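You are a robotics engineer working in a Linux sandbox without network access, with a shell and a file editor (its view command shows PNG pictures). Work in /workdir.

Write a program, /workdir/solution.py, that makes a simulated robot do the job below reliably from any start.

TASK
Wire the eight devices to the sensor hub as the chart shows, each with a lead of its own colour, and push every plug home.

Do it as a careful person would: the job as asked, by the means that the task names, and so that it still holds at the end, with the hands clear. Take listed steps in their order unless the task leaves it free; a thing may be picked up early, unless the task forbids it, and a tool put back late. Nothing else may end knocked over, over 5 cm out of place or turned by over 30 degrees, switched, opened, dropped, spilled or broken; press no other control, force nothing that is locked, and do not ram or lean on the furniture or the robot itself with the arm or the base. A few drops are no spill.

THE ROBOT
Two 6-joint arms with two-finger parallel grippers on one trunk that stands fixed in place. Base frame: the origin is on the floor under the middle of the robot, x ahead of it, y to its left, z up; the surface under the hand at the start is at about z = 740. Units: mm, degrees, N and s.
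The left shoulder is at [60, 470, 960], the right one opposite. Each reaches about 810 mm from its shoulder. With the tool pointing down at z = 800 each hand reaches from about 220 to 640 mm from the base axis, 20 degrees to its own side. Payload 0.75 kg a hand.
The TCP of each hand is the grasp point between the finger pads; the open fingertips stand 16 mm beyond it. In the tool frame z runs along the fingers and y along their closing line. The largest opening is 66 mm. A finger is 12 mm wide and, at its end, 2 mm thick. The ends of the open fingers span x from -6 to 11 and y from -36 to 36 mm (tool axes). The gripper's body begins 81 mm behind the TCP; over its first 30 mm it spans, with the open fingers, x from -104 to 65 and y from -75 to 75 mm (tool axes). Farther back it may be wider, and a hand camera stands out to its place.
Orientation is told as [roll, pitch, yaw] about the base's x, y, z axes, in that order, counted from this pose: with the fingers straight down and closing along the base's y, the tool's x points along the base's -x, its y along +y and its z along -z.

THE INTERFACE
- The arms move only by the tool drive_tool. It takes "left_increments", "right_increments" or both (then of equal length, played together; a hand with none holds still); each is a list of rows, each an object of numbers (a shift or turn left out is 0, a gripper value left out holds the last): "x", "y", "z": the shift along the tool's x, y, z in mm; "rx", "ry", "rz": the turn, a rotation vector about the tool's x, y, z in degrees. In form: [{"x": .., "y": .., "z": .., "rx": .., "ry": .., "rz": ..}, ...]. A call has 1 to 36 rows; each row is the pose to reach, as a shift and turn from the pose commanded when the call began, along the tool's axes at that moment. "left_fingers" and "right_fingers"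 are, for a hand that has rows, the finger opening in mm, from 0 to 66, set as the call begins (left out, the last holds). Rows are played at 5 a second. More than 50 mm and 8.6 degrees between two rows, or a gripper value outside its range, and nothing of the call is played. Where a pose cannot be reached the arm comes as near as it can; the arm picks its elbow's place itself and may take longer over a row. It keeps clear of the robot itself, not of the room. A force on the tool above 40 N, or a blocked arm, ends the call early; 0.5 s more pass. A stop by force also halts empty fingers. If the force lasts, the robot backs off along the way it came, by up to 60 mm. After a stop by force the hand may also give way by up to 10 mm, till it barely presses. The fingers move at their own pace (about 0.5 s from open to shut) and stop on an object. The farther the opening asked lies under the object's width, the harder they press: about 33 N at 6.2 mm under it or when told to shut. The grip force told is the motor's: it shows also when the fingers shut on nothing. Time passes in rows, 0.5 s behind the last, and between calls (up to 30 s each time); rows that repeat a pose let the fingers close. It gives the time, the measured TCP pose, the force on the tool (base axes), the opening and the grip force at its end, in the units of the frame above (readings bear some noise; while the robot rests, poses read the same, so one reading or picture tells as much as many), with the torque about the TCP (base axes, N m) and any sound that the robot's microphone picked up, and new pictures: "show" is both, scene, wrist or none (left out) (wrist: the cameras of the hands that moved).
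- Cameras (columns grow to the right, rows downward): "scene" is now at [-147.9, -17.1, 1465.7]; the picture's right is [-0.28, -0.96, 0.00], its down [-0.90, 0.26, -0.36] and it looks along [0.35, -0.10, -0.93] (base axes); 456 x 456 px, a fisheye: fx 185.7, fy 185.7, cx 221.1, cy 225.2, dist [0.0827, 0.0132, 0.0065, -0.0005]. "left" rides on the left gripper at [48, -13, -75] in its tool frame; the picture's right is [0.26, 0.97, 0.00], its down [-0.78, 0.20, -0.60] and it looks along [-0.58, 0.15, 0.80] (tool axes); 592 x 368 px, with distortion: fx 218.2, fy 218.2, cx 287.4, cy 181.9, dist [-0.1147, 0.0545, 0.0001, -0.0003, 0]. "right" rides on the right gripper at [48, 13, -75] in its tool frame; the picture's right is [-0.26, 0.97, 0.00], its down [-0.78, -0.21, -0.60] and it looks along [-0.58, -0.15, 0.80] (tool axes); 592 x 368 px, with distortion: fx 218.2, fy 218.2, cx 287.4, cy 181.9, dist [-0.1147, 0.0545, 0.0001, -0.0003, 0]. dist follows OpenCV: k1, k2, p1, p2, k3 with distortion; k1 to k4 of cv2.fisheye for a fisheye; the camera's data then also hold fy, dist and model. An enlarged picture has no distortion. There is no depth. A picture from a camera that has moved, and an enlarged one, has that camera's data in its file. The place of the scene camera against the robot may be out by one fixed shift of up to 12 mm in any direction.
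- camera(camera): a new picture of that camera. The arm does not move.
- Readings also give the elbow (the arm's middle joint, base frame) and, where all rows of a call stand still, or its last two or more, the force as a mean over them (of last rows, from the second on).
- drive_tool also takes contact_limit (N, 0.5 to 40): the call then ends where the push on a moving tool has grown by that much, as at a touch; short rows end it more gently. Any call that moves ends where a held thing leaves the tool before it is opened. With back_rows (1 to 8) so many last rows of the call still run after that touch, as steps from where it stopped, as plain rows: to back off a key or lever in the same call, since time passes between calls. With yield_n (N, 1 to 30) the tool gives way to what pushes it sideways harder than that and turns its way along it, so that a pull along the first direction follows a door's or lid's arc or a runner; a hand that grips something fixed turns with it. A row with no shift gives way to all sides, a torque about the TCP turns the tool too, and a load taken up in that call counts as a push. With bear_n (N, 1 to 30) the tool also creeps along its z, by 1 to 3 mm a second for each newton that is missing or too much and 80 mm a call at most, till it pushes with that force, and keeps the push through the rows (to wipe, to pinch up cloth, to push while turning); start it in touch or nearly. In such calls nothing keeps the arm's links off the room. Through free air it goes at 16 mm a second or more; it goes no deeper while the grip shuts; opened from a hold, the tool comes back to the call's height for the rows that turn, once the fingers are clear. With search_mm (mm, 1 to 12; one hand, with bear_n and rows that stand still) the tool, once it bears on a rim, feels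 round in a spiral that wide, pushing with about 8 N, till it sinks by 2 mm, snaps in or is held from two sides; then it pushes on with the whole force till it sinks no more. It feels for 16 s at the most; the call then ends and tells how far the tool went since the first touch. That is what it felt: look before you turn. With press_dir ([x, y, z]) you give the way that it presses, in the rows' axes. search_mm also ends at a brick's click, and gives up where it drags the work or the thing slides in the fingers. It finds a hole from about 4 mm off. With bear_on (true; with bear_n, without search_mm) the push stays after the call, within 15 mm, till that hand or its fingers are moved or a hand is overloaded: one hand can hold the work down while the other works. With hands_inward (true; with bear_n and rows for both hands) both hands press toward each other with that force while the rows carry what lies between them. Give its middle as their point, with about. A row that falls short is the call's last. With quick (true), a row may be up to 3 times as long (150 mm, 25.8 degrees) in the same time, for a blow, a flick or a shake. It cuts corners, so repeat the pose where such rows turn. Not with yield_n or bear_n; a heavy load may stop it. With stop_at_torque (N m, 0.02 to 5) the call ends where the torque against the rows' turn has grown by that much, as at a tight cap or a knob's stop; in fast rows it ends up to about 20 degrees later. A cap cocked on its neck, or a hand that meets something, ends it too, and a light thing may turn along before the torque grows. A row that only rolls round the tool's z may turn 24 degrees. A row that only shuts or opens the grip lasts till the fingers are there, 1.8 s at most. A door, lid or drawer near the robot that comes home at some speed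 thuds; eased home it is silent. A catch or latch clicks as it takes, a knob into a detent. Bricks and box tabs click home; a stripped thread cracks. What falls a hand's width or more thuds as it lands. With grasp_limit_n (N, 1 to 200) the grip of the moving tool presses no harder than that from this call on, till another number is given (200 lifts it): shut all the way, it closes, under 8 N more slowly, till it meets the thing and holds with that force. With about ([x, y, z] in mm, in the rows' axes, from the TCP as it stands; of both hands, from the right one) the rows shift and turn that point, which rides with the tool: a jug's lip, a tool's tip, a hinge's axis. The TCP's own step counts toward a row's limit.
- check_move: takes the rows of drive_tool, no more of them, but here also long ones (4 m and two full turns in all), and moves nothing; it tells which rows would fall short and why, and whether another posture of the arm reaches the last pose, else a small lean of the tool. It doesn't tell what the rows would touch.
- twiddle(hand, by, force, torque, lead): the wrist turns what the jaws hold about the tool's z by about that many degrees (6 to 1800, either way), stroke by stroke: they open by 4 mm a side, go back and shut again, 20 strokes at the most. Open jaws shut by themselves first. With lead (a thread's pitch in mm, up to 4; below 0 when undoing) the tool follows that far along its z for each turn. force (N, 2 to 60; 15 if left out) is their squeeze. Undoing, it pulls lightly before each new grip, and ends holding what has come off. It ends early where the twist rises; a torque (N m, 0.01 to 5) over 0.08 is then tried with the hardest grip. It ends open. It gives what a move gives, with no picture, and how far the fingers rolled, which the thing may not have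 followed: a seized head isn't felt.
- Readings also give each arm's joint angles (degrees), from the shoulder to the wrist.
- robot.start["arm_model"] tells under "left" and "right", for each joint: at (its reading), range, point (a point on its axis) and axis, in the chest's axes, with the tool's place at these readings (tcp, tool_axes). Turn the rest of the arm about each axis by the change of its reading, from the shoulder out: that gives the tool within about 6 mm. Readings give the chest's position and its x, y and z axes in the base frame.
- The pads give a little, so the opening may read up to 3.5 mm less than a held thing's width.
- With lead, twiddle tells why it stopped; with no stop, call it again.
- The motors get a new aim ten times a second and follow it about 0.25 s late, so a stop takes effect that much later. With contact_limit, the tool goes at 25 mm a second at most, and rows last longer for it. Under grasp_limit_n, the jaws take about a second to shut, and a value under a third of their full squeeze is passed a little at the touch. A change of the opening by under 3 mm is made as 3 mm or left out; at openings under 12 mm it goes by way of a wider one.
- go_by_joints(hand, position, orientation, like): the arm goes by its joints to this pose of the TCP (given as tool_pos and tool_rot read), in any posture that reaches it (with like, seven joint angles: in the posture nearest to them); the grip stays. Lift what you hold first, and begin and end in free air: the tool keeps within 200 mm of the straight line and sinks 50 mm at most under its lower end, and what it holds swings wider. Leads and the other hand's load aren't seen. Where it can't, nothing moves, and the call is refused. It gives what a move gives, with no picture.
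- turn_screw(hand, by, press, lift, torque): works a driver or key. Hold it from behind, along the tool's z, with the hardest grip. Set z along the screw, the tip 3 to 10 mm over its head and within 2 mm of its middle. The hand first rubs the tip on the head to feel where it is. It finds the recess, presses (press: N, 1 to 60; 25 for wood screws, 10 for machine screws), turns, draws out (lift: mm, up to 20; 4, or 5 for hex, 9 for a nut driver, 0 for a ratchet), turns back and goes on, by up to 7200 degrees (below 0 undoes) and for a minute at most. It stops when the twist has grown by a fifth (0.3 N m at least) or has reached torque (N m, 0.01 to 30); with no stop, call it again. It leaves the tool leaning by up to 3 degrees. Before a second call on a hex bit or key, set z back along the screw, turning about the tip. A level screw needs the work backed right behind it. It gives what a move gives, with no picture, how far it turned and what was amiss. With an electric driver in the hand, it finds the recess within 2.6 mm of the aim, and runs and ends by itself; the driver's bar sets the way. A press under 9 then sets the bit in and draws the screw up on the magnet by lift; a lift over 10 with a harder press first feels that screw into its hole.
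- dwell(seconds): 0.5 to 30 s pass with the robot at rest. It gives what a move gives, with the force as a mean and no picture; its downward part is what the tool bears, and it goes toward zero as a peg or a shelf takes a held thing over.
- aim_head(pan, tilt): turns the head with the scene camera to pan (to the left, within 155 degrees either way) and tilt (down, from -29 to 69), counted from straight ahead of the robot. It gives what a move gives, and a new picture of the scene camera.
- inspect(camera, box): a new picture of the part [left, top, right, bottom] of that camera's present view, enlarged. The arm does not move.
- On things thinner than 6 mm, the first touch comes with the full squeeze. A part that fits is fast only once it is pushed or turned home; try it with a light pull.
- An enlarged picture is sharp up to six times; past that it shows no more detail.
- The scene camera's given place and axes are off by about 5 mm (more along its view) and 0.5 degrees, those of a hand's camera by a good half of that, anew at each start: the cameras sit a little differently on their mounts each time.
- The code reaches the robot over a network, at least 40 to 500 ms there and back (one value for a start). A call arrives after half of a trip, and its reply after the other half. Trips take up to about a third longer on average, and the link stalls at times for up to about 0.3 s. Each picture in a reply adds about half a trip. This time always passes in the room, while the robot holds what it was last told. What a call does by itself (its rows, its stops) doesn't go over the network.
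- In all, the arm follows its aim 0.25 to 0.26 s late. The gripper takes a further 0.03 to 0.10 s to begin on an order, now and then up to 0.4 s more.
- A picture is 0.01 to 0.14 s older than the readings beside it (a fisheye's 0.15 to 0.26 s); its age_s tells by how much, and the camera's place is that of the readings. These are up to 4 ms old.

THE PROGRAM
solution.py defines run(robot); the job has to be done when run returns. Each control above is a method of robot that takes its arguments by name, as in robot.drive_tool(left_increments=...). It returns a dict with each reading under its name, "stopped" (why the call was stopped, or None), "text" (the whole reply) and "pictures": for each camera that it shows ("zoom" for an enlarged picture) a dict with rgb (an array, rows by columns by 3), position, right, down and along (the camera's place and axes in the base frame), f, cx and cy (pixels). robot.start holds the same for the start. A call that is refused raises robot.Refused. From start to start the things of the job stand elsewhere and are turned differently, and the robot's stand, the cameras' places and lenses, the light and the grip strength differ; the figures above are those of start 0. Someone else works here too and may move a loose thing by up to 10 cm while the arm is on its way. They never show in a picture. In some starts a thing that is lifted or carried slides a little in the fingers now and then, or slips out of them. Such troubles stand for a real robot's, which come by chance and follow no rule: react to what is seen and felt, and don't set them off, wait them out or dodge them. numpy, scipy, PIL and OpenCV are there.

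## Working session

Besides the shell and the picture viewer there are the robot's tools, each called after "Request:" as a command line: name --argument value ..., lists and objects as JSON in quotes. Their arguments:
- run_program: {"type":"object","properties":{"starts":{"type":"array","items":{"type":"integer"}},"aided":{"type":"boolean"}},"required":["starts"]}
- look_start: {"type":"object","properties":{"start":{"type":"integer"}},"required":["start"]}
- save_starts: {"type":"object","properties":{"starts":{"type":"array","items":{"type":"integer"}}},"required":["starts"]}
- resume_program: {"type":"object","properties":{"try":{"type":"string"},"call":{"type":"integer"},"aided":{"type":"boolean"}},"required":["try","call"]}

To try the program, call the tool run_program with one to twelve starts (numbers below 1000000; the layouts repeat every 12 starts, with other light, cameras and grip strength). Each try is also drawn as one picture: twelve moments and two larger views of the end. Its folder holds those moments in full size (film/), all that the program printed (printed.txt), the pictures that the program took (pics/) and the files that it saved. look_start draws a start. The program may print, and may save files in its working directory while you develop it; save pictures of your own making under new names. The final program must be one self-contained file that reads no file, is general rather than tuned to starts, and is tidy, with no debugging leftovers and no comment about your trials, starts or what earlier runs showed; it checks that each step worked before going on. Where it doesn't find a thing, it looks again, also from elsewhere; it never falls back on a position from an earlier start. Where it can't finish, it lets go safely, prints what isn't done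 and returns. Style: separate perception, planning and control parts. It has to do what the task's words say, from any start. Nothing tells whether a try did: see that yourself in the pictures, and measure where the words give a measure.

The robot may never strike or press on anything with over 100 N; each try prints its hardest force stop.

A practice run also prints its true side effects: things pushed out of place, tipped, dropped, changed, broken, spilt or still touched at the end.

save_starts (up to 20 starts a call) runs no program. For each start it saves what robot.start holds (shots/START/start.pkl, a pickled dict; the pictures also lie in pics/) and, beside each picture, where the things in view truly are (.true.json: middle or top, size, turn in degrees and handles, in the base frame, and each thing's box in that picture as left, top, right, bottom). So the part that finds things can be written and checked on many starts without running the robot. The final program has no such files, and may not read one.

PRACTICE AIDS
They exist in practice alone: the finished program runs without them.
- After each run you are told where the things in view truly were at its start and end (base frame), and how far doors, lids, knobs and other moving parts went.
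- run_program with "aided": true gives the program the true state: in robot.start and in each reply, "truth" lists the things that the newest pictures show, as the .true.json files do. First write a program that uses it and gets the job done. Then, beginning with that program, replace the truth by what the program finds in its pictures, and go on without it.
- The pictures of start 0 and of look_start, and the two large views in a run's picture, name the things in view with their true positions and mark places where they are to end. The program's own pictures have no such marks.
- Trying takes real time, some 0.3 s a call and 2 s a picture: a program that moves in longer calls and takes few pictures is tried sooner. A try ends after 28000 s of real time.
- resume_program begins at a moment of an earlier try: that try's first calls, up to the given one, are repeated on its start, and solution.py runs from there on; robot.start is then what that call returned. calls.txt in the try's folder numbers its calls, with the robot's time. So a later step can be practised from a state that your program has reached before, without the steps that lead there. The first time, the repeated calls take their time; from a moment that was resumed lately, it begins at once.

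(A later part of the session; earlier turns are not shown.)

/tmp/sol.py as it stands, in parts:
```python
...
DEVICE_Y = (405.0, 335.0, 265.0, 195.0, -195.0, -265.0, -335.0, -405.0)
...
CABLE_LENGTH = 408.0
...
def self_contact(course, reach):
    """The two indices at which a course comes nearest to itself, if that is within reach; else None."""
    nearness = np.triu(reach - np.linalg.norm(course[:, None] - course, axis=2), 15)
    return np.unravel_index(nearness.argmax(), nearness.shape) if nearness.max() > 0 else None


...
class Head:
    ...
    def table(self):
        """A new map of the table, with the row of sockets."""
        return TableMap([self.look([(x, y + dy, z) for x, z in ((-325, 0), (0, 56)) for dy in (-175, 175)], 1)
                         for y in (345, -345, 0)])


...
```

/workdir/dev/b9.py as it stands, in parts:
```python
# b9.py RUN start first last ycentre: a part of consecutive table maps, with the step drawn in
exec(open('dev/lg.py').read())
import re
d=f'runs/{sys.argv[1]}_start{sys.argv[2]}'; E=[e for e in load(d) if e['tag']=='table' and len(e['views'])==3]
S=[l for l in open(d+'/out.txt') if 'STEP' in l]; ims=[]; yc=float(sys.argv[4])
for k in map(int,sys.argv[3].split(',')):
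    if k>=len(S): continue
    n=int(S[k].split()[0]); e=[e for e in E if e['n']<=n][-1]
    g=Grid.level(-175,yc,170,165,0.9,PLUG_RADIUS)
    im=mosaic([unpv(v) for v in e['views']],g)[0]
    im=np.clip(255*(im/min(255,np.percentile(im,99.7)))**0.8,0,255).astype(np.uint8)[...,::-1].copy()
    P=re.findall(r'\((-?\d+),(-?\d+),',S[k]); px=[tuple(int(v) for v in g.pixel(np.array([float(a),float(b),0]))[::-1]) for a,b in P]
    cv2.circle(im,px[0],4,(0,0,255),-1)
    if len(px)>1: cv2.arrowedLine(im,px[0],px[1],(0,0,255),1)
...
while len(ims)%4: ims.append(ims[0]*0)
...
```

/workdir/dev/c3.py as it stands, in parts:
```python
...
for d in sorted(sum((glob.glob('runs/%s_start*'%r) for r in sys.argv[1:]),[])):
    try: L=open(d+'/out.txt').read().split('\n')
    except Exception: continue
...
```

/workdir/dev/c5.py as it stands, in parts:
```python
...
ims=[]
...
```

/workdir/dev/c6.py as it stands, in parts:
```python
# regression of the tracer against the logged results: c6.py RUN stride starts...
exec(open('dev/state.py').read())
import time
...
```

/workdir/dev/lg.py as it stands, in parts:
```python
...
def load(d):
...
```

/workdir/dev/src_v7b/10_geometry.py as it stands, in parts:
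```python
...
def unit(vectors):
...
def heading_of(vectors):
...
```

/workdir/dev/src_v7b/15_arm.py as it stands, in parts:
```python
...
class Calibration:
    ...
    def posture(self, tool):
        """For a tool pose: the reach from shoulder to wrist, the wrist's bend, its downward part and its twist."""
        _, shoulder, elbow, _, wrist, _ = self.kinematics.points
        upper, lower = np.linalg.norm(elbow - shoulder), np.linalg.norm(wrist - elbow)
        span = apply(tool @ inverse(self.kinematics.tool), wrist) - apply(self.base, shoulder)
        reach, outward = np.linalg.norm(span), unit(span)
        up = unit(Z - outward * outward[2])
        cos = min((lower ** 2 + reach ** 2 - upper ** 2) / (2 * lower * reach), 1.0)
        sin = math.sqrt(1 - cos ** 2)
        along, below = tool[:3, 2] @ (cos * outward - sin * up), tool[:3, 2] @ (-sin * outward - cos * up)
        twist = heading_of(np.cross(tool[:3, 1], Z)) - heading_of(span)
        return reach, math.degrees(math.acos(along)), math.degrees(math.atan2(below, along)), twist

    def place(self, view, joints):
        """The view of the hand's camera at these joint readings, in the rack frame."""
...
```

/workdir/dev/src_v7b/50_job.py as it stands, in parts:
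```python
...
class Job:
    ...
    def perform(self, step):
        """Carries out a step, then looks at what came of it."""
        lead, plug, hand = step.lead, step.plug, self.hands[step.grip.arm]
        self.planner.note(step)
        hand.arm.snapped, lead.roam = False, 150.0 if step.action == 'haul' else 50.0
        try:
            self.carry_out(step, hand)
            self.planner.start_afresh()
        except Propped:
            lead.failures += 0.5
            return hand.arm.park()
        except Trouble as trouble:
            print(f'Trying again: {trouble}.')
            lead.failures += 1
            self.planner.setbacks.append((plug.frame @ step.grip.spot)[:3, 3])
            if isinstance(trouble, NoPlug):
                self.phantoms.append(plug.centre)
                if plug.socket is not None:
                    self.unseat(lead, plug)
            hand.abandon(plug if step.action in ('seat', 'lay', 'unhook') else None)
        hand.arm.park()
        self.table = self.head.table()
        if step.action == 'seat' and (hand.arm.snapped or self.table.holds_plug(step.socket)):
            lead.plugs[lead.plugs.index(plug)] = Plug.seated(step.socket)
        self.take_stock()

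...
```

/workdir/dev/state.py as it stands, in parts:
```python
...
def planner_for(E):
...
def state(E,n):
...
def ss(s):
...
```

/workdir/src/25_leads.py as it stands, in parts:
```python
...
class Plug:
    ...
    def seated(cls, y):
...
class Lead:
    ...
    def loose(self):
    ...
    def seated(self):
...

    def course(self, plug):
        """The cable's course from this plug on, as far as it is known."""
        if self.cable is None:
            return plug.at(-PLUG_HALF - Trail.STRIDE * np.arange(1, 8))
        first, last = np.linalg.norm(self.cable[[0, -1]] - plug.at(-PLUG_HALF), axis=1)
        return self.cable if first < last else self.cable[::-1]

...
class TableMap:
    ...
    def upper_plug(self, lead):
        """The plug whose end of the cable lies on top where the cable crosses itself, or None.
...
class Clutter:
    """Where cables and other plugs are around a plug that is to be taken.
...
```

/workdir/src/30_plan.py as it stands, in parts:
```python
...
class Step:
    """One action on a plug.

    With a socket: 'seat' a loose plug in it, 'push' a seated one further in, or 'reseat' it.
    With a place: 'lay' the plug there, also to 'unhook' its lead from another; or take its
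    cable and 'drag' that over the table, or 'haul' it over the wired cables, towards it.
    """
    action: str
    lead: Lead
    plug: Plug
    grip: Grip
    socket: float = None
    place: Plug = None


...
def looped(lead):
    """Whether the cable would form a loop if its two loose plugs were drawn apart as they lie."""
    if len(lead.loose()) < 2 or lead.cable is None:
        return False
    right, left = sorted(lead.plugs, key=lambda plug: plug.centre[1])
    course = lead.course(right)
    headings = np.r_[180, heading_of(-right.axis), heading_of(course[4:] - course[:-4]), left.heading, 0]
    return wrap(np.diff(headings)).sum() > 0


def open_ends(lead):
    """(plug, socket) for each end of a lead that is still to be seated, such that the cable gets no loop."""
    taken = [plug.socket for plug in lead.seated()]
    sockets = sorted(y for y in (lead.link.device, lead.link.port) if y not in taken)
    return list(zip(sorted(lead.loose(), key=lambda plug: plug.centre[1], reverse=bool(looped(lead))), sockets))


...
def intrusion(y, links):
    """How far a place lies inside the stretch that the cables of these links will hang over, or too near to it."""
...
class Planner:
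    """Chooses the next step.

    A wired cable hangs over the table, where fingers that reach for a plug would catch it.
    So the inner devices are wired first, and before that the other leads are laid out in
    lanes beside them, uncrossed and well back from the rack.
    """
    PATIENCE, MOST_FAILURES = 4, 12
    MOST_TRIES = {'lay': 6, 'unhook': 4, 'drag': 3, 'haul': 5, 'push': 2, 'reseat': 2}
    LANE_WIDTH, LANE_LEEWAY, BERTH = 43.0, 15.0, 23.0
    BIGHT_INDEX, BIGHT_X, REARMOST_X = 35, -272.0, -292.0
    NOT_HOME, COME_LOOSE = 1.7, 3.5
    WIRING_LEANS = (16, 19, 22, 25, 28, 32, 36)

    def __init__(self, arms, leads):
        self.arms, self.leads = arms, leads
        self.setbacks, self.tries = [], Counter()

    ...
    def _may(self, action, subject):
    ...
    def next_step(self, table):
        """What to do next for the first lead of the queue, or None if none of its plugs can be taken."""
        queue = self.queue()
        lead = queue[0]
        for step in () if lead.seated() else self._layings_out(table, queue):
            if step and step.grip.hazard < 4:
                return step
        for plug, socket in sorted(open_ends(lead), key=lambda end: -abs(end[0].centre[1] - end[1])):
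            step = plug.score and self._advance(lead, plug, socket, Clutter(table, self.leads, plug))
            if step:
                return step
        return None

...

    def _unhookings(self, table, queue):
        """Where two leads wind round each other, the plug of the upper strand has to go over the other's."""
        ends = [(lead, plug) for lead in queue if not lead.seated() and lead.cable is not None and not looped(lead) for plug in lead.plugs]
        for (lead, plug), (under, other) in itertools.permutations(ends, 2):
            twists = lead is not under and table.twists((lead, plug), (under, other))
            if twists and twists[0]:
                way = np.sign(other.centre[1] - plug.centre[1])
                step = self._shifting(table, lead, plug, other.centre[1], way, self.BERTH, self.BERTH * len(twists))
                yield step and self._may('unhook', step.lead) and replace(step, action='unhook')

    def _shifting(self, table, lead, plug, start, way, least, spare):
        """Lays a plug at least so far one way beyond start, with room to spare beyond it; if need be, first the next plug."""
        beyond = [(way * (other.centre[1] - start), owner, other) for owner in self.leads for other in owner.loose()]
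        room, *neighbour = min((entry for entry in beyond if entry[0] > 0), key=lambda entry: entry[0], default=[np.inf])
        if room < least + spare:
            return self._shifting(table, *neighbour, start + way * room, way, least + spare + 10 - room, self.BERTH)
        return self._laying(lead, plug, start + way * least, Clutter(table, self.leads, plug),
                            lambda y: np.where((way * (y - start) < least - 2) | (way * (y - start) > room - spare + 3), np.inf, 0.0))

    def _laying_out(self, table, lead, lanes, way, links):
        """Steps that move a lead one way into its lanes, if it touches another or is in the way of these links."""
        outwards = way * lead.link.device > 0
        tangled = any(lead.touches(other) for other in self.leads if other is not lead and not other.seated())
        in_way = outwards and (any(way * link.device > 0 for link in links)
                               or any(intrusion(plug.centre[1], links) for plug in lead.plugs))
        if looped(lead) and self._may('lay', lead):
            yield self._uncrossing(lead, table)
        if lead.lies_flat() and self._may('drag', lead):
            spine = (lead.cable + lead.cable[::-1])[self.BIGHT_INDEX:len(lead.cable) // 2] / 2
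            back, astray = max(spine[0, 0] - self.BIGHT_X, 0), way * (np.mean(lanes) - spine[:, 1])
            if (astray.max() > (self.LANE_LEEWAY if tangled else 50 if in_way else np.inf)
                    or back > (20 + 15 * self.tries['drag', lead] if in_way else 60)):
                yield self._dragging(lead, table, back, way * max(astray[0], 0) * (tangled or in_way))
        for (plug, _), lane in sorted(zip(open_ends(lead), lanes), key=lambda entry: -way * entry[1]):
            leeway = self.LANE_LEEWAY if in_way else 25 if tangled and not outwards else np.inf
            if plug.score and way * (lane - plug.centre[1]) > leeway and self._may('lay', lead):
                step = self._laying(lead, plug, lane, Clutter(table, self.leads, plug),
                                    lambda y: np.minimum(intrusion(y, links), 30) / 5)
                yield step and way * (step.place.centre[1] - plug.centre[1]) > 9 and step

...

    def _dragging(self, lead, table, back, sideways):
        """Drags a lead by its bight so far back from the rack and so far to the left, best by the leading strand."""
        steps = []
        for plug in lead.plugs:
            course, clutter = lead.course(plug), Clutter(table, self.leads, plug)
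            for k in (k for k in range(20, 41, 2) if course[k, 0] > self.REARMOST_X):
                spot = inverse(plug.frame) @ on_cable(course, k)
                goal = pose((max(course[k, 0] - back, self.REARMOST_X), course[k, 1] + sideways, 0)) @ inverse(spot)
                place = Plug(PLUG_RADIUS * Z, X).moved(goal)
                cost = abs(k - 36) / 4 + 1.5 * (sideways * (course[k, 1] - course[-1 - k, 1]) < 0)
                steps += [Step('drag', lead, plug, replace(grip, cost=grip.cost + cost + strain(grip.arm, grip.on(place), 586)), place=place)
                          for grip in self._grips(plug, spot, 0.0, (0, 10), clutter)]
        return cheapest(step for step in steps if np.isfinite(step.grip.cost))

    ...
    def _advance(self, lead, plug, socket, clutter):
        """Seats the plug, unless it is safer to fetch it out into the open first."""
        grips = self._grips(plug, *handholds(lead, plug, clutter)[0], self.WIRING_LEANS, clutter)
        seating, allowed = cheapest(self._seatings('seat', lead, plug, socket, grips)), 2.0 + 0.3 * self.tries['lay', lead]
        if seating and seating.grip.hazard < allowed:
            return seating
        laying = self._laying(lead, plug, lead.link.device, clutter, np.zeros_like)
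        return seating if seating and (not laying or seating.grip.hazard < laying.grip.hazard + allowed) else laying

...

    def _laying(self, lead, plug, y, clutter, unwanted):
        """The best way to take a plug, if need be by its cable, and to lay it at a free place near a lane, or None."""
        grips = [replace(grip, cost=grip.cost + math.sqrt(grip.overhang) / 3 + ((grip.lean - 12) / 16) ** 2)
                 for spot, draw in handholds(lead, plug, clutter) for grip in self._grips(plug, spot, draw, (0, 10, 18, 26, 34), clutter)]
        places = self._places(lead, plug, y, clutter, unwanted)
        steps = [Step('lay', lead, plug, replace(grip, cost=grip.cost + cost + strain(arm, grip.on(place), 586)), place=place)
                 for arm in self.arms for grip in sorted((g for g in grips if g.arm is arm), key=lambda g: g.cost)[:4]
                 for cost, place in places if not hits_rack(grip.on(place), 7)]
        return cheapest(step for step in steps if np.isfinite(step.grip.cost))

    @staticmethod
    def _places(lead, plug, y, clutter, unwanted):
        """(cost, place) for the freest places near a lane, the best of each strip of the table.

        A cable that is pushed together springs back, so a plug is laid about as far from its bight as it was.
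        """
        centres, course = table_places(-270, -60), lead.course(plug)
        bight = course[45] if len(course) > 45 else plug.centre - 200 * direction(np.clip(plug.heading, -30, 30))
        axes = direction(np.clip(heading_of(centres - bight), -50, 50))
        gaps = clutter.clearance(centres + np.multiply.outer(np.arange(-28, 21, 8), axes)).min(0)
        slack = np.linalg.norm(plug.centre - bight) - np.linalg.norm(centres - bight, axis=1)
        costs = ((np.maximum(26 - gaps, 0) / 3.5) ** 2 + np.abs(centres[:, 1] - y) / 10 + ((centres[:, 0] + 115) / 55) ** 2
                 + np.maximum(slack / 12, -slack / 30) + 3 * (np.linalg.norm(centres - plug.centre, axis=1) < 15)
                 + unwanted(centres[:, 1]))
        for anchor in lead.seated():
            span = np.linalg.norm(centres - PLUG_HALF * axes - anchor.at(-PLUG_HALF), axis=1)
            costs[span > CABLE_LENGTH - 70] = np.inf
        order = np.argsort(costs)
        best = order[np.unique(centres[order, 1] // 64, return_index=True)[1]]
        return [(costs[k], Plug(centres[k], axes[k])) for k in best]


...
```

View /tmp/m.png

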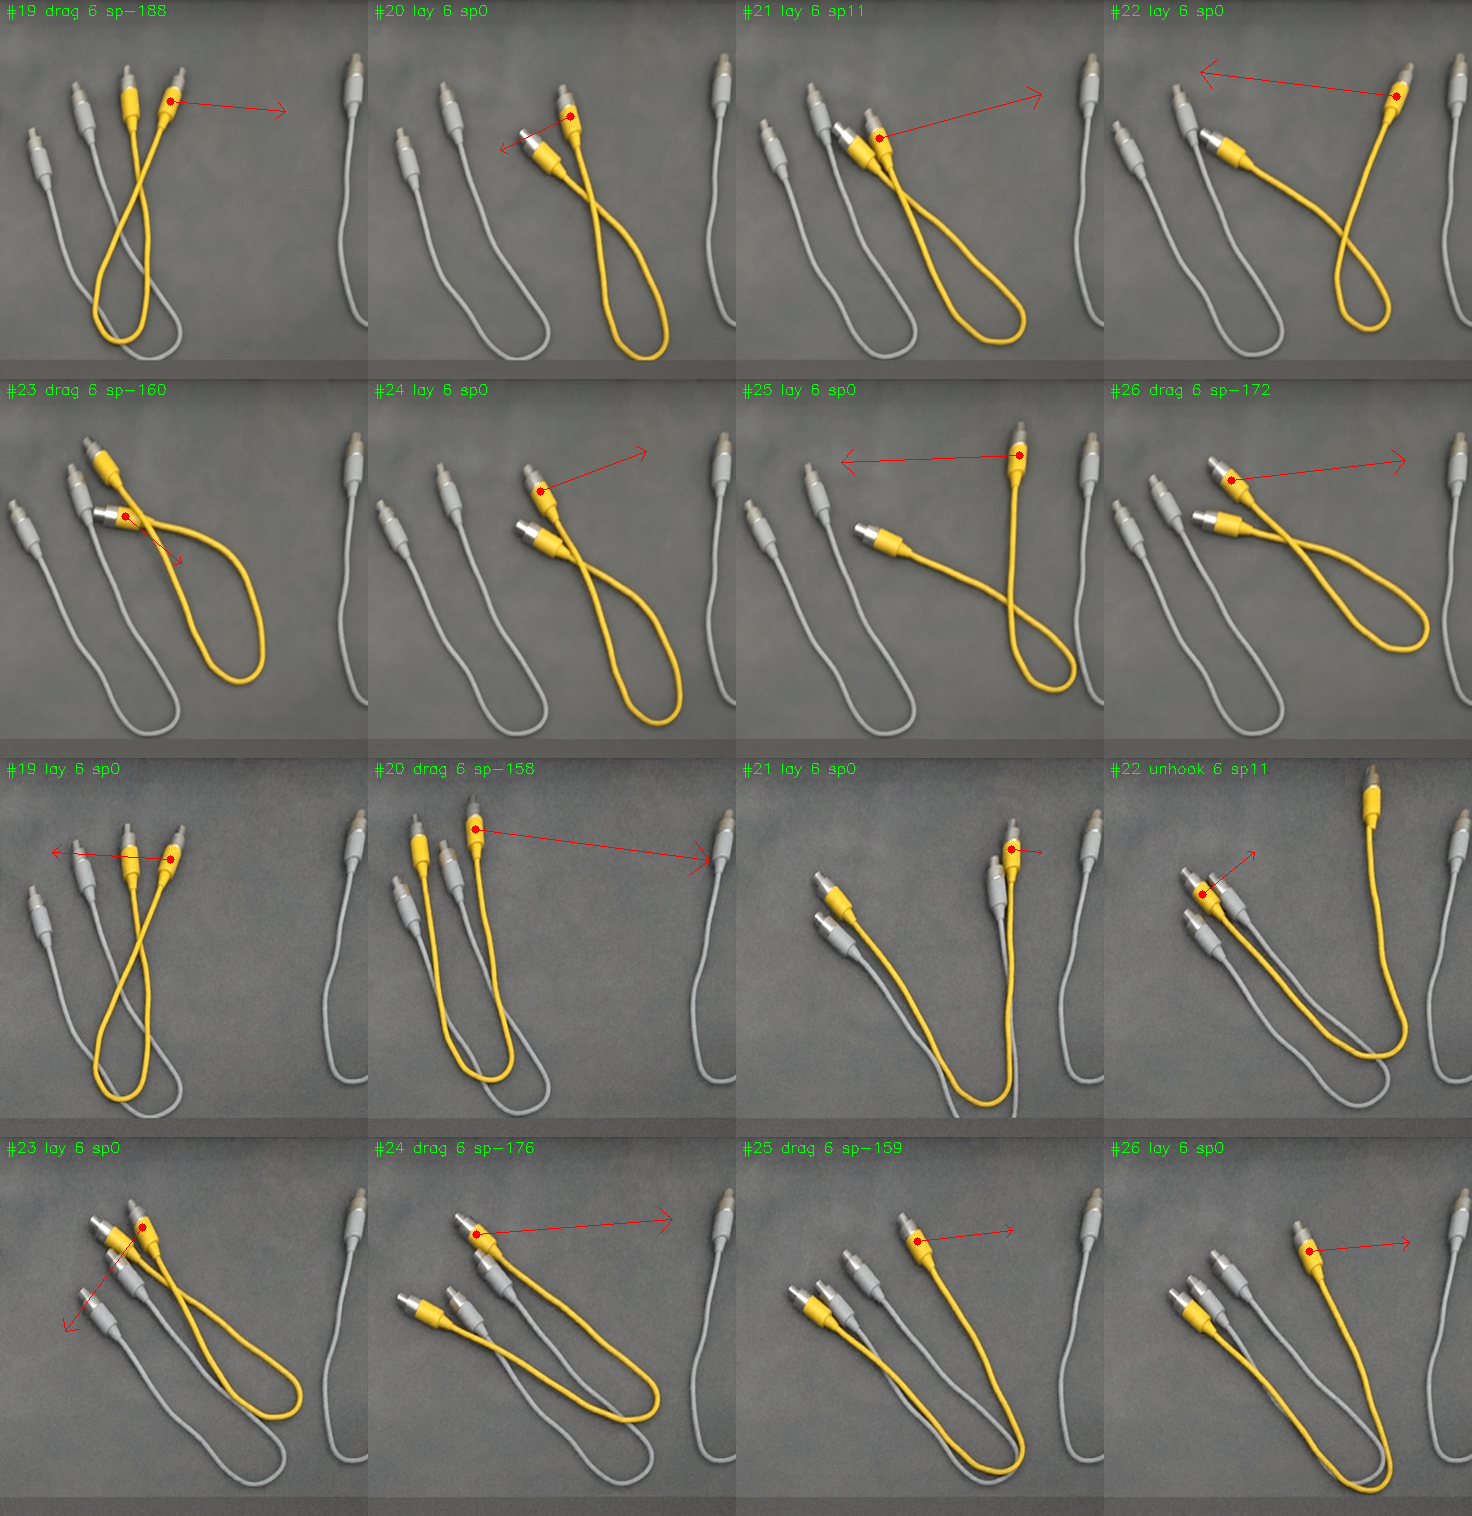

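```bash
cd /workdir && python dev/b9.py 033 4 0,3,4,6,7,9,12,14,15,16,17,18,19,21,22,27 290
```

```text
(no output)
```

View /tmp/m.png

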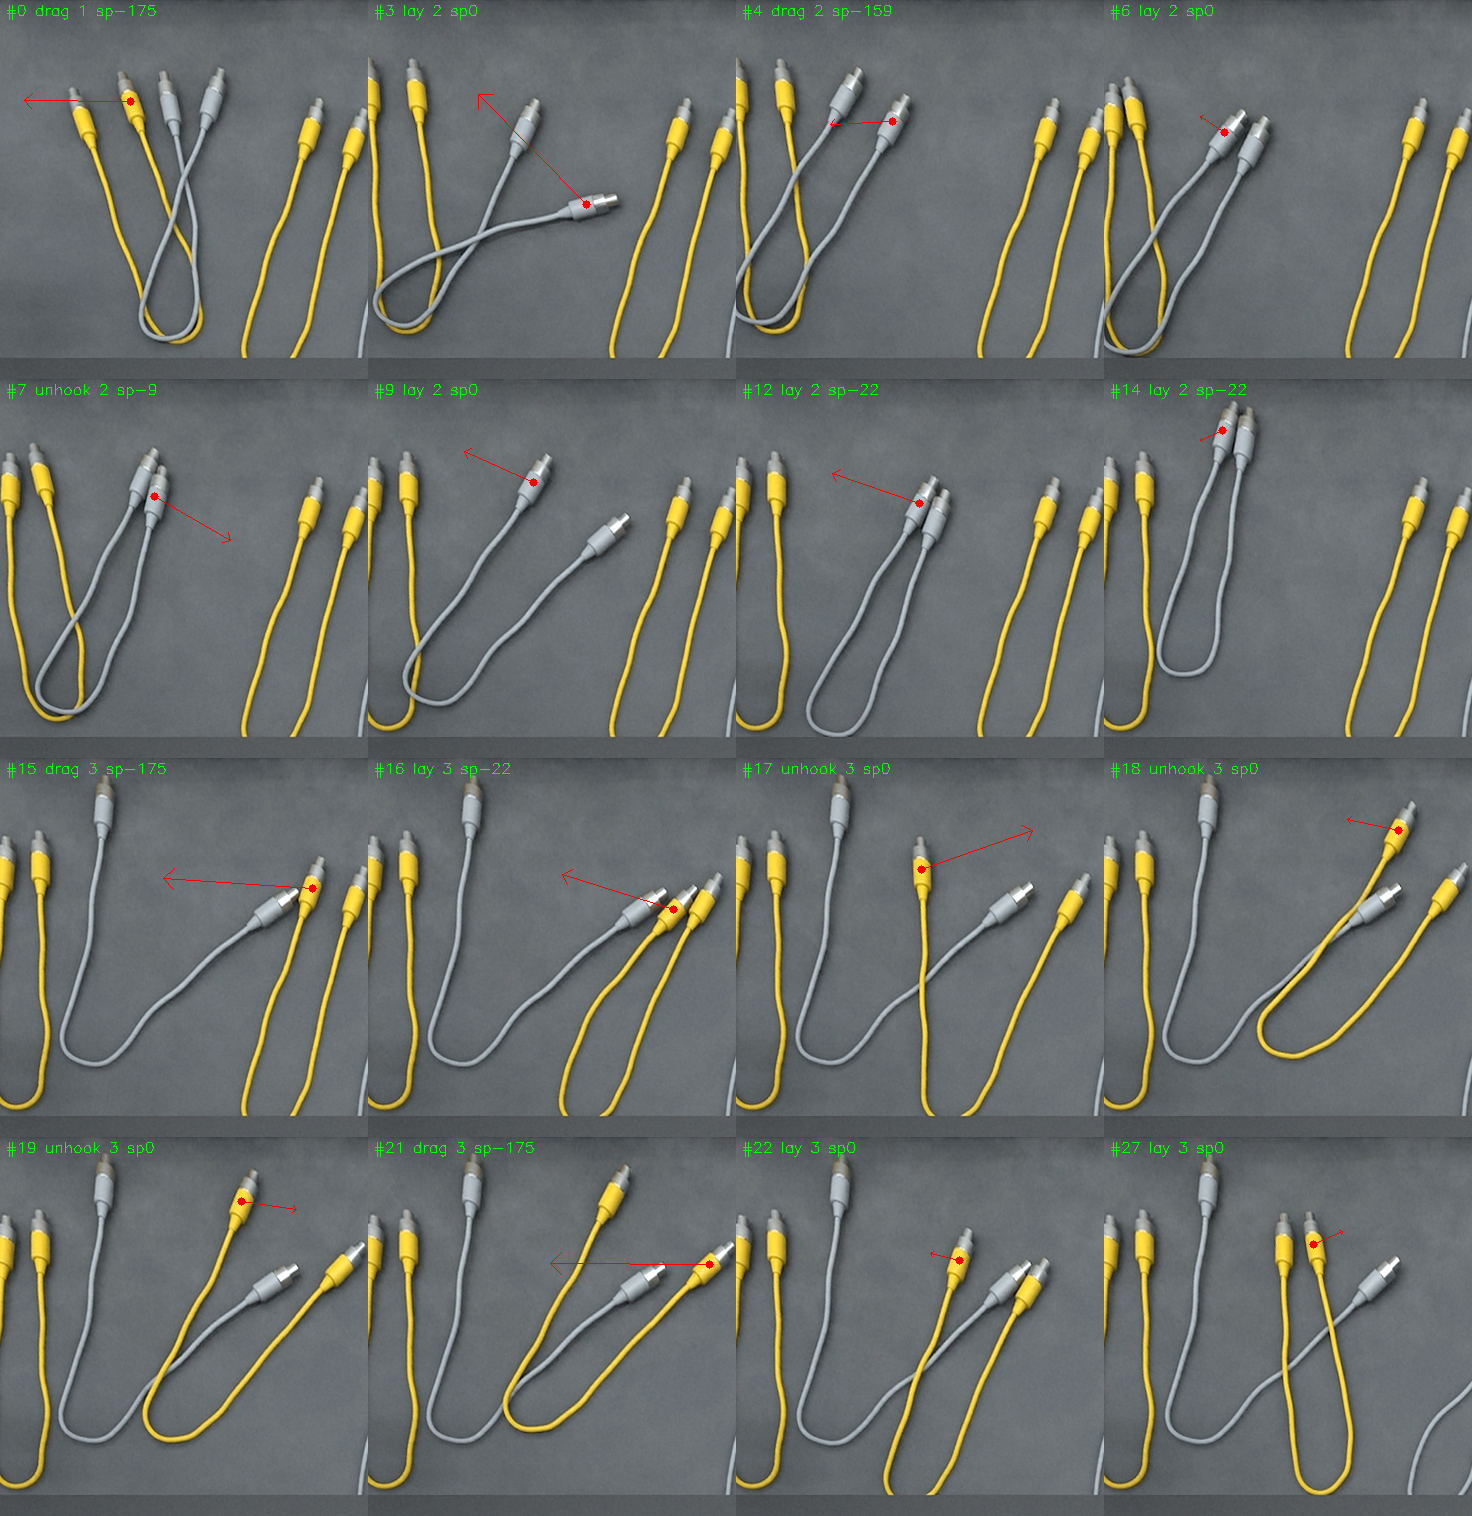

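```bash
cd /workdir && cp -r src dev/src_v8a && python - <<'E'
p='src/15_arm.py'; s=open(p).read()
s=s.replace("cos = min((lower ** 2 + reach ** 2 - upper ** 2) / (2 * lower * reach), 1.0)","cos = np.clip((lower ** 2 + reach ** 2 - upper ** 2) / (2 * lower * reach), -1, 1)")
s=s.replace("return reach, math.degrees(math.acos(along)), math.degrees","return reach, math.degrees(math.acos(np.clip(along, -1, 1))), math.degrees")
open(p,'w').write(s)

p='src/25_leads.py'; s=open(p).read()
s=s.replace('''    def course(self, plug):
        """The cable's course from this plug on''','''    def partner(self, plug):
        return self.plugs[1 - self.plugs.index(plug)]

    def bight(self):
        """The middle of its cable or, if that is unknown, a point well behind its plugs."""
        if self.cable is None:
            return (self.plugs[0].centre + self.plugs[1].centre - CABLE_LENGTH * X) / 2
        return self.cable[len(self.cable) // 2]

    def fanned(self):
        """Its loose plugs from right to left, as seen from its bight."""
        return sorted(self.loose(), key=lambda plug: heading_of(plug.centre - self.bight()))

    def course(self, plug):
        """The cable's course from this plug on''')
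open(p,'w').write(s)

p='src/30_plan.py'; s=open(p).read()
s=s.replace("""    With a place: 'lay' the plug there, also to 'unhook' its lead from another; or take its
    cable and""","""    With a place: 'lay' the plug there, also to 'untangle' its lead; or take its
    cable and""")
s=s.replace('''    """Whether the cable would form a loop if its two loose plugs were drawn apart as they lie."""''','''    """Whether the cable crosses itself, so that it would form a loop if its two loose plugs were drawn apart as they lie."""''')
s=s.replace("    right, left = sorted(lead.plugs, key=lambda plug: plug.centre[1])\n","    right, left = lead.fanned()\n")
s=s.replace("""    return list(zip(sorted(lead.loose(), key=lambda plug: plug.centre[1], reverse=bool(looped(lead))), sockets))
""","""    return list(zip(lead.fanned()[::-1 if looped(lead) else 1], sockets))


def past(lead, plug, start):
    \"\"\"A measure of how far points lie past the line from a lead's bight through one of its plugs, coming from start.\"\"\"
    across = unit(np.cross(Z, plug.centre - lead.bight()))
    across *= np.sign((plug.centre - start) @ across)
    return lambda points: (points - plug.centre) @ across
""")
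s=s.replace("MOST_TRIES = {'lay': 6, 'unhook': 4,","MOST_TRIES = {'lay': 6, 'untangle': 6,")
s=s.replace("LANE_WIDTH, LANE_LEEWAY, BERTH = 43.0, 15.0, 23.0","LANE_WIDTH, LANE_LEEWAY, BERTH = 43.0, 15.0, 14.0")
s=s.replace('''        for plug, socket in sorted(open_ends(lead), key=lambda end: -abs(end[0].centre[1] - end[1])):
''','''        upper = looped(lead) and table.upper_plug(lead)
        for plug, socket in sorted(open_ends(lead), key=lambda end: (end[0] is not upper, -abs(end[0].centre[1] - end[1]))):
''')
s=s.replace('''        """What to do next for the first lead of the queue, or None if none of its plugs can be taken."""''','''        """What to do next for the first lead of the queue, or None if none of its plugs can be taken.

        The plug with the longer way is seated first, unless the other one's strand lies across it.
        """''')
a=s.index("    def _unhookings(self"); b=s.index("    def _laying_out(self")
s=s[:a]+'''    def _unhookings(self, table, queue):
        """Where two leads wind round each other, the plug of the upper strand has to go over the other's.

        With an odd number of crossings that is the way back to its partner, or else they were miscounted.
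        """
        ends = [(lead, plug) for lead in queue if not lead.seated() and lead.cable is not None and not looped(lead) for plug in lead.plugs]
        for (lead, plug), (under, other) in itertools.permutations(ends, 2):
            twists, offset = lead is not under and table.twists((lead, plug), (under, other)), past(under, other, plug.centre)
            if twists and twists[0] and (offset(lead.partner(plug).centre) > 0) == len(twists) % 2:
                yield self._passing(table, lead, plug, offset, self.BERTH, 3)

    def _uncrossing(self, table, lead):
        """Lifts the plug of the upper strand over its partner; the lower would twist the two together."""
        plug = table.upper_plug(lead)
        return plug and self._passing(table, lead, plug, past(lead, lead.partner(plug), plug.centre), 2 * self.BERTH, 0)

    def _passing(self, table, lead, plug, offset, least, depth, start=0.0):
        """Lays a plug at least at this offset, but short of the next plug; so many of those may make room first."""
        ahead = [(offset(other.centre), owner, other) for owner in self.leads for other in owner.loose()]
        limit, *neighbour = min((entry for entry in ahead if entry[0] > start), key=lambda entry: entry[0], default=[np.inf])
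        if limit < least + self.BERTH:
            return depth and self._passing(table, *neighbour, offset, least + 2 * self.BERTH, depth - 1, limit)

        def unwanted(places):
            offsets = offset(places)
            return np.where((offsets < least - 2) | (offsets > limit - self.BERTH + 2), np.inf, np.abs(offsets - least - 20) / 10)

        step = self._may('untangle', lead) and self._laying(lead, plug, Clutter(table, self.leads, plug), unwanted)
        return step and replace(step, action='untangle')

'''+s[b:]
s=s.replace('''        if looped(lead) and self._may('lay', lead):
            yield self._uncrossing(lead, table)
''','''        if looped(lead):
            yield self._uncrossing(table, lead)
''')
a=s.index("        for (plug, _), lane in sorted(zip(open_ends(lead), lanes)"); b=s.index("    def _dragging(self")
s=s[:a]+'''        leeway = (self.LANE_LEEWAY if in_way else 25 if tangled and not outwards else np.inf) + 3 * self.tries['lay', lead]
        for plug, lane in list(zip(lead.fanned(), lanes))[::-way]:
            if plug.score and way * (lane - plug.centre[1]) > leeway and self._may('lay', lead):
                crossing = past(lead, lead.partner(plug), plug.centre)
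                step = self._laying(lead, plug, Clutter(table, self.leads, plug), lambda places: (
                    np.abs(places[:, 1] - lane) / 10 + np.minimum(intrusion(places[:, 1], links), 30) / 5 + 20 * (crossing(places) > 0)))
                yield step and way * (step.place.centre[1] - plug.centre[1]) > 9 and step

'''+s[b:]
s=s.replace("laying = self._laying(lead, plug, lead.link.device, clutter, np.zeros_like)","laying = self._laying(lead, plug, clutter, lambda places: np.abs(places[:, 1] - lead.link.device) / 10)")
s=s.replace('''    def _laying(self, lead, plug, y, clutter, unwanted):
        """The best way to take a plug, if need be by its cable, and to lay it at a free place near a lane, or None."""''','''    def _laying(self, lead, plug, clutter, unwanted):
        """The best way to take a plug, if need be by its cable, and to lay it at a free place that is little unwanted, or None."""''')
s=s.replace("places = self._places(lead, plug, y, clutter, unwanted)","places = self._places(lead, plug, clutter, unwanted)")
s=s.replace('''    def _places(lead, plug, y, clutter, unwanted):
        """(cost, place) for the freest places near a lane, the best of each strip of the table.''','''    def _places(lead, plug, clutter, unwanted):
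        """(cost, place) for the best place for a plug in each strip of the table.''')
s=s.replace('''        costs = ((np.maximum(26 - gaps, 0) / 3.5) ** 2 + np.abs(centres[:, 1] - y) / 10 + ((centres[:, 0] + 115) / 55) ** 2
                 + np.maximum(slack / 12, -slack / 30) + 3 * (np.linalg.norm(centres - plug.centre, axis=1) < 15)
                 + unwanted(centres[:, 1]))''','''        costs = (unwanted(centres) + (np.maximum(26 - gaps, 0) / 3.5) ** 2 + ((centres[:, 0] + 115) / 55) ** 2
                 + np.maximum(slack / 12, -slack / 30) + 3 * (np.linalg.norm(centres - plug.centre, axis=1) < 15))''')
open(p,'w').write(s)
p='src/50_job.py'; s=open(p).read()
s=s.replace("'unhook'","'untangle'")
s=s.replace("lead.plugs[lead.plugs.index(plug)]","lead.plugs[lead.plugs.index(plug)]")
open(p,'w').write(s)
E
grep -n "unhook\|BERTH" src/*.py; grep -n "def unit" -A4 src/10_geometry.py; grep -n "def heading_of" -A4 src/10_geometry.py; grep -n "math\.\(sqrt\|asin\|acos\|log\)" src/*.py
cat > dev/d6.py <<'E'
# d6.py RUN START k,k.. : what the present planner would do at these steps (fresh tries)
exec(open('dev/state.py').read())
d=f'runs/{sys.argv[1]}_start{sys.argv[2]}'; E=load(d); arms=planner_for(E)
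S=[l for l in open(d+'/out.txt') if 'STEP' in l]
for k in map(int,sys.argv[3].split(',')):
    n=int(S[k].split()[0]) if k<len(S) else 99999
    T,L=state(E,n); P=Planner(arms,L); s=P.next_step(T)
    print(k,'looped',[DEVICE_Y.index(l.link.device)+1 for l in L if looped(l)],ss(s))
E
bash dev/mk.sh; (python dev/d6.py 033 71 0,1,2,4,5,6,7,9,10,11,12,19; python dev/d6.py 033 47 0,1,2,3,4,5) > /tmp/a.txt 2>&1 & (python dev/d6.py 033 35 0,1,3,4,7,11,12,15,16,17,18,19,20,21,22,26; python dev/d6.py 033 23 19,20,21,22,23,24,25,26) > /tmp/b.txt 2>&1; wait; cat /tmp/a.txt /tmp/b.txt
```

```text
src/30_plan.py:190:    LANE_WIDTH, LANE_LEEWAY, BERTH = 43.0, 15.0, 14.0
src/30_plan.py:263:        Once unhooked, leads move outwards beginning with the outermost, then inwards beginning with the innermost.
src/30_plan.py:265:        yield from self._unhookings(table, queue)
src/30_plan.py:272:    def _unhookings(self, table, queue):
src/30_plan.py:281:                yield self._passing(table, lead, plug, offset, self.BERTH, 3)
src/30_plan.py:286:        return plug and self._passing(table, lead, plug, past(lead, lead.partner(plug), plug.centre), 2 * self.BERTH, 0)
src/30_plan.py:292:        if limit < least + self.BERTH:
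src/30_plan.py:293:            return depth and self._passing(table, *neighbour, offset, least + 2 * self.BERTH, depth - 1, limit)
src/30_plan.py:297:            return np.where((offsets < least - 2) | (offsets > limit - self.BERTH + 2), np.inf, np.abs(offsets - least - 20) / 10)
42:def unit(vectors):
43-    return vectors / np.maximum(np.linalg.norm(vectors, axis=-1, keepdims=True), 1e-9)
44-
45-
46-def wrap(angle):
55:def heading_of(vectors):
56-    return np.degrees(np.arctan2(vectors[..., 1], vectors[..., 0]))
57-
58-
59-FINGERS_DOWN = np.diag([-1.0, 1.0, -1.0])
src/15_arm.py:85:        sin = math.sqrt(1 - cos ** 2)
src/15_arm.py:88:        return reach, math.degrees(math.acos(np.clip(along, -1, 1))), math.degrees(math.atan2(below, along)), twist
src/25_leads.py:24:        return -math.degrees(math.asin(self.axis[2]))
src/25_leads.py:273:                    drop + axis * (math.sqrt((drop @ axis) ** 2 + 1 - drop @ drop) - drop @ axis))
src/25_leads.py:303:            surplus = np.full(len(keep), math.log1p(abs(count + 1 - self.count) / 2.5) ** 1.4)
src/25_leads.py:397:            return self._doubt(new) + 5 * math.log1p(shift / lead.roam)
src/30_plan.py:394:        grips = [replace(grip, cost=grip.cost + math.sqrt(grip.overhang) / 3 + ((grip.lean - 12) / 16) ** 2)
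0 looped [6, 1] untangle 1 left (-56,412,7 h11 p-0 s0.85) -> (-110,480,7 h44 p-0 s1.00) spot 0 draw 0 l26 r0/0 hz 0.0 c3.3
1 looped [6, 2] untangle 2 left (-70,306,7 h-2 p0 s0.77) -> (-120,220,7 h-41 p0 s1.00) spot 0 draw 0 l18 r0/0 hz 0.0 c0.9
2 looped [6] drag 1 left (-116,494,7 h49 p-0 s0.83) -> (-103,404,7 h-5 p-0 s1.00) spot 190 draw 0 l0 r0/0 hz 0.0 c1.0
4 looped [6] untangle 1 left (-114,467,7 h30 p-0 s0.90) -> (-130,252,7 h-38 p0 s1.00) spot 0 draw 0 l10 r0/0 hz 0.0 c3.7
5 looped [6] untangle 1 left (-117,474,7 h30 p-0 s0.91) -> (-120,244,7 h-41 p0 s1.00) spot 0 draw 0 l10 r0/0 hz 0.0 c3.0
6 looped [6] untangle 1 left (-122,468,7 h29 p-0 s0.85) -> (-80,220,7 h-37 p0 s1.00) spot 0 draw 0 l10 r0/0 hz 0.0 c3.5
7 looped [6] untangle 1 left (-116,473,7 h39 p-0 s0.90) -> (-100,240,7 h-32 p0 s1.00) spot 0 draw 0 l10 r0/0 hz 0.0 c1.6
9 looped [6] untangle 1 left (-114,476,7 h50 p-0 s0.90) -> (-80,232,7 h-29 p0 s1.00) spot 0 draw 0 l10 r0/0 hz 0.0 c3.5
10 looped [6, 2] drag 1 left (-132,503,7 h50 p-0 s0.91) -> (-118,433,7 h-4 p-0 s1.00) spot 175 draw 0 l0 r0/0 hz 0.0 c0.0
11 looped [6, 2] lay 2 left (-129,268,7 h-36 p-0 s0.61) -> (-90,368,7 h-6 p0 s1.00) spot 0 draw 0 l10 r0/0 hz 0.8 c1.2
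12 looped [6] untangle 3 left (-80,104,7 h-20 p-0 s0.89) -> (-130,96,7 h-34 p0 s1.00) spot 0 draw 0 l10 r0/0 hz 0.0 c5.2
19 looped [] untangle 2 left (-106,190,7 h-76 p-0 s0.67) -> (-100,100,7 h-50 p0 s1.00) spot 11 draw 0 l10 r0/0 hz 0.0 c5.0
0 looped [] lay 2 left (-72,284,7 h-21 p-0 s0.82) -> (-60,368,7 h-4 p0 s1.00) spot 9 draw 0 l18 r0/0 hz 0.0 c3.2
1 looped [6] lay 2 left (-90,268,7 h-32 p-0 s0.77) -> (-70,324,7 h-14 p0 s1.00) spot 0 draw 0 l18 r0/0 hz 0.0 c1.1
2 looped [6] lay 2 left (-60,347,7 h-3 p0 s0.70) -> (-60,368,7 h-1 p0 s1.00) spot 22 draw 0 l10 r0/0 hz 0.0 c2.8
3 looped [2] drag 1 left (-147,530,7 h60 p-0 s0.72) -> (-126,502,7 h17 p-0 s1.00) spot 166 draw 0 l0 r0/0 hz 0.0 c0.5
4 looped [] drag 1 left (-136,530,7 h30 p-0 s0.66) -> (-123,480,7 h8 p-0 s1.00) spot 143 draw 0 l0 r0/0 hz 0.0 c2.0
5 looped [6, 2] untangle 2 left (-123,384,7 h-10 p-0 s0.83) -> (-150,308,7 h-37 p0 s1.00) spot 0 draw 0 l10 r0/0 hz 0.0 c0.8
0 looped [1] untangle 1 left (-57,412,7 h11 p-0 s0.85) -> (-110,480,7 h45 p-0 s1.00) spot 0 draw 0 l26 r0/0 hz 0.0 c3.2
1 looped [1] untangle 1 left (-93,472,7 h40 p-0 s0.91) -> (-170,480,7 h50 p-0 s1.00) spot 0 draw 0 l10 r0/0 hz 0.0 c4.8
3 looped [] drag 2 left (-62,323,7 h-10 p-0 s0.83) -> (-100,339,7 h-3 p-0 s1.00) spot 135 draw 0 l0 r0/0 hz 0.3 c2.8
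4 looped [1] untangle 1 left (-94,454,7 h20 p-0 s0.89) -> (-180,480,7 h43 p-0 s1.00) spot 0 draw 0 l10 r0/0 hz 0.0 c8.4
7 looped [1] untangle 1 left (-108,448,7 h-1 p0 s0.87) -> (-240,480,7 h30 p-0 s1.00) spot 0 draw 0 l10 r0/0 hz 0.0 c18.6
11 looped [] drag 2 left (-106,336,7 h-9 p-0 s0.78) -> (-106,304,7 h-6 p-0 s1.00) spot 174 draw 0 l0 r0/0 hz 0.0 c0.0
12 looped [6, 1] untangle 1 left (-108,454,7 h-0 p0 s0.90) -> (-230,480,7 h26 p-0 s1.00) spot 0 draw 0 l10 r0/0 hz 0.0 c17.2
15 looped [1] untangle 1 left (-104,418,7 h-8 p-0 s0.67) -> (-110,480,7 h17 p-0 s1.00) spot 11 draw 0 l10 r0/0 hz 0.1 c1.9
16 looped [] untangle 2 left (-100,368,7 h-10 p-0 s0.83) -> (-100,440,7 h9 p-0 s1.00) spot 0 draw 0 l10 r0/0 hz 0.0 c0.5
17 looped [6] untangle 1 left (-76,458,7 h11 p-0 s0.79) -> (-80,480,7 h7 p-0 s1.00) spot 0 draw 0 l10 r0/0 hz 0.0 c2.0
18 looped [] untangle 2 left (-96,370,7 h-20 p-0 s0.85) -> (-150,464,7 h13 p-0 s1.00) spot 0 draw 0 l10 r0/0 hz 0.0 c15.6
19 looped [6] untangle 2 left (-90,371,7 h-19 p-0 s0.80) -> (-80,432,7 h0 p-0 s1.00) spot 0 draw 0 l18 r0/0 hz 0.0 c2.0
20 looped [1] untangle 1 left (-64,344,7 h-32 p-0 s0.83) -> (-210,480,7 h48 p-0 s1.00) spot 0 draw 0 l18 r0/0 hz 0.0 c21.0
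21 looped [6, 1] untangle 1 left (-58,464,7 h0 p-0 s0.75) -> (-270,480,7 h50 p-0 s1.00) spot 0 draw 0 l18 r0/0 hz 0.5 c73.1
22 looped [6] drag 1 left (-63,382,7 h-19 p-0 s0.71) -> (-116,357,7 h-30 p-0 s1.00) spot 169 draw 0 l0 r0/0 hz 0.0 c1.5
26 looped [6] untangle 2 left (-86,372,7 h-19 p-0 s0.80) -> (-60,480,7 h11 p-0 s1.00) spot 0 draw 0 l10 r0/0 hz 0.0 c3.5
19 looped [] untangle 1 left (-99,460,7 h0 p-0 s0.87) -> (-100,480,7 h11 p-0 s1.00) spot 0 draw 0 l10 r0/0 hz 0.0 c1.6
20 looped [6] untangle 1 left (-99,460,7 h0 p-0 s0.87) -> (-100,480,7 h10 p-0 s1.00) spot 0 draw 0 l10 r0/0 hz 0.0 c1.6
21 looped [] untangle 1 left (-99,460,7 h0 p-0 s0.87) -> (-100,480,7 h11 p-0 s1.00) spot 0 draw 0 l10 r0/0 hz 0.0 c1.6
22 looped [6] untangle 1 left (-99,460,7 h0 p-0 s0.87) -> (-100,480,7 h10 p-0 s1.00) spot 0 draw 0 l10 r0/0 hz 0.0 c1.6
23 looped [6] untangle 1 left (-99,460,7 h0 p-0 s0.87) -> (-100,480,7 h11 p-0 s1.00) spot 0 draw 0 l10 r0/0 hz 0.0 c1.6
24 looped [] untangle 1 left (-99,460,7 h0 p-0 s0.87) -> (-100,480,7 h10 p-0 s1.00) spot 0 draw 0 l10 r0/0 hz 0.0 c1.6
25 looped [6] untangle 1 left (-99,460,7 h0 p-0 s0.87) -> (-100,480,7 h11 p-0 s1.00) spot 0 draw 0 l10 r0/0 hz 0.0 c1.6
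26 looped [] untangle 1 left (-99,460,7 h0 p-0 s0.87) -> (-100,480,7 h10 p-0 s1.00) spot 0 draw 0 l10 r0/0 hz 0.0 c1.6
```

```bash
cd /workdir && python dev/c5.py 033,23,388,-170 033,23,423,-170 033,23,478,-170 033,23,514,-170 033,35,242,400 033,35,332,400 033,35,385,400 033,35,515,400
```

```text
(no output)
```

View /tmp/m.png

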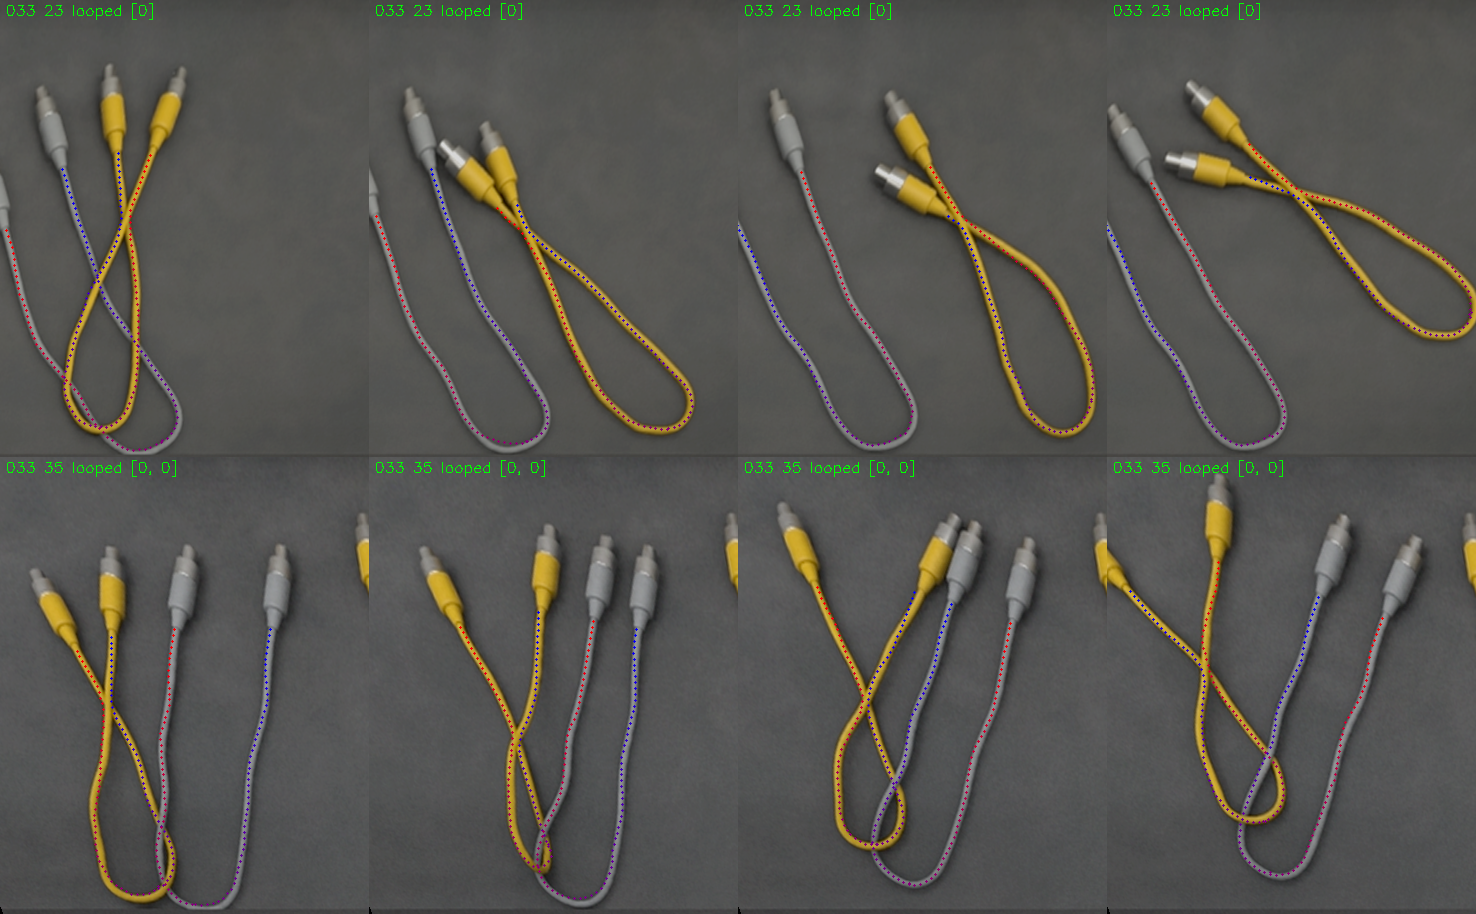

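```bash
cd /workdir && cat > dev/d7.py <<'E'
exec(open('dev/state.py').read())
for s,n,dev in ((23,388,6),(23,423,6),(23,478,6),(23,514,6),(35,242,1),(35,332,1),(35,385,1),(35,515,1)):
    E=load(f'runs/033_start{s}'); T,L=state(E,n); l=[l for l in L if DEVICE_Y.index(l.link.device)+1==dev][0]
    c=l.cable; ij=self_contact(c,12); i,j=ij
    print(s,n,len(c),ij,'%.1f'%np.linalg.norm(c[i]-c[j]),end=' ')
    if i>=5 and j+5<len(c):
        a,b,cc,d=(unit(c[k+w]-c[k]) for k in (i,j) for w in (-5,5)); print('keep %.2f swap %.2f'%(a@b+cc@d,a@cc+b@d),end='')
    print()
E
python dev/d7.py
```

```text
23 388 104 (np.int64(11), np.int64(92)) 6.3 keep -1.91 swap -2.00
23 423 104 (np.int64(7), np.int64(98)) 4.6 keep -1.88 swap -1.99
23 478 103 (np.int64(10), np.int64(100)) 5.6 
23 514 103 (np.int64(12), np.int64(93)) 5.2 keep -1.91 swap -1.99
35 242 98 (np.int64(10), np.int64(86)) 6.6 keep -1.87 swap -2.00
35 332 93 (np.int64(22), np.int64(69)) 5.0 keep -1.84 swap -1.98
35 385 100 (np.int64(21), np.int64(79)) 4.0 keep -1.70 swap -1.99
35 515 102 (np.int64(19), np.int64(82)) 4.9 keep -1.80 swap -1.96
```

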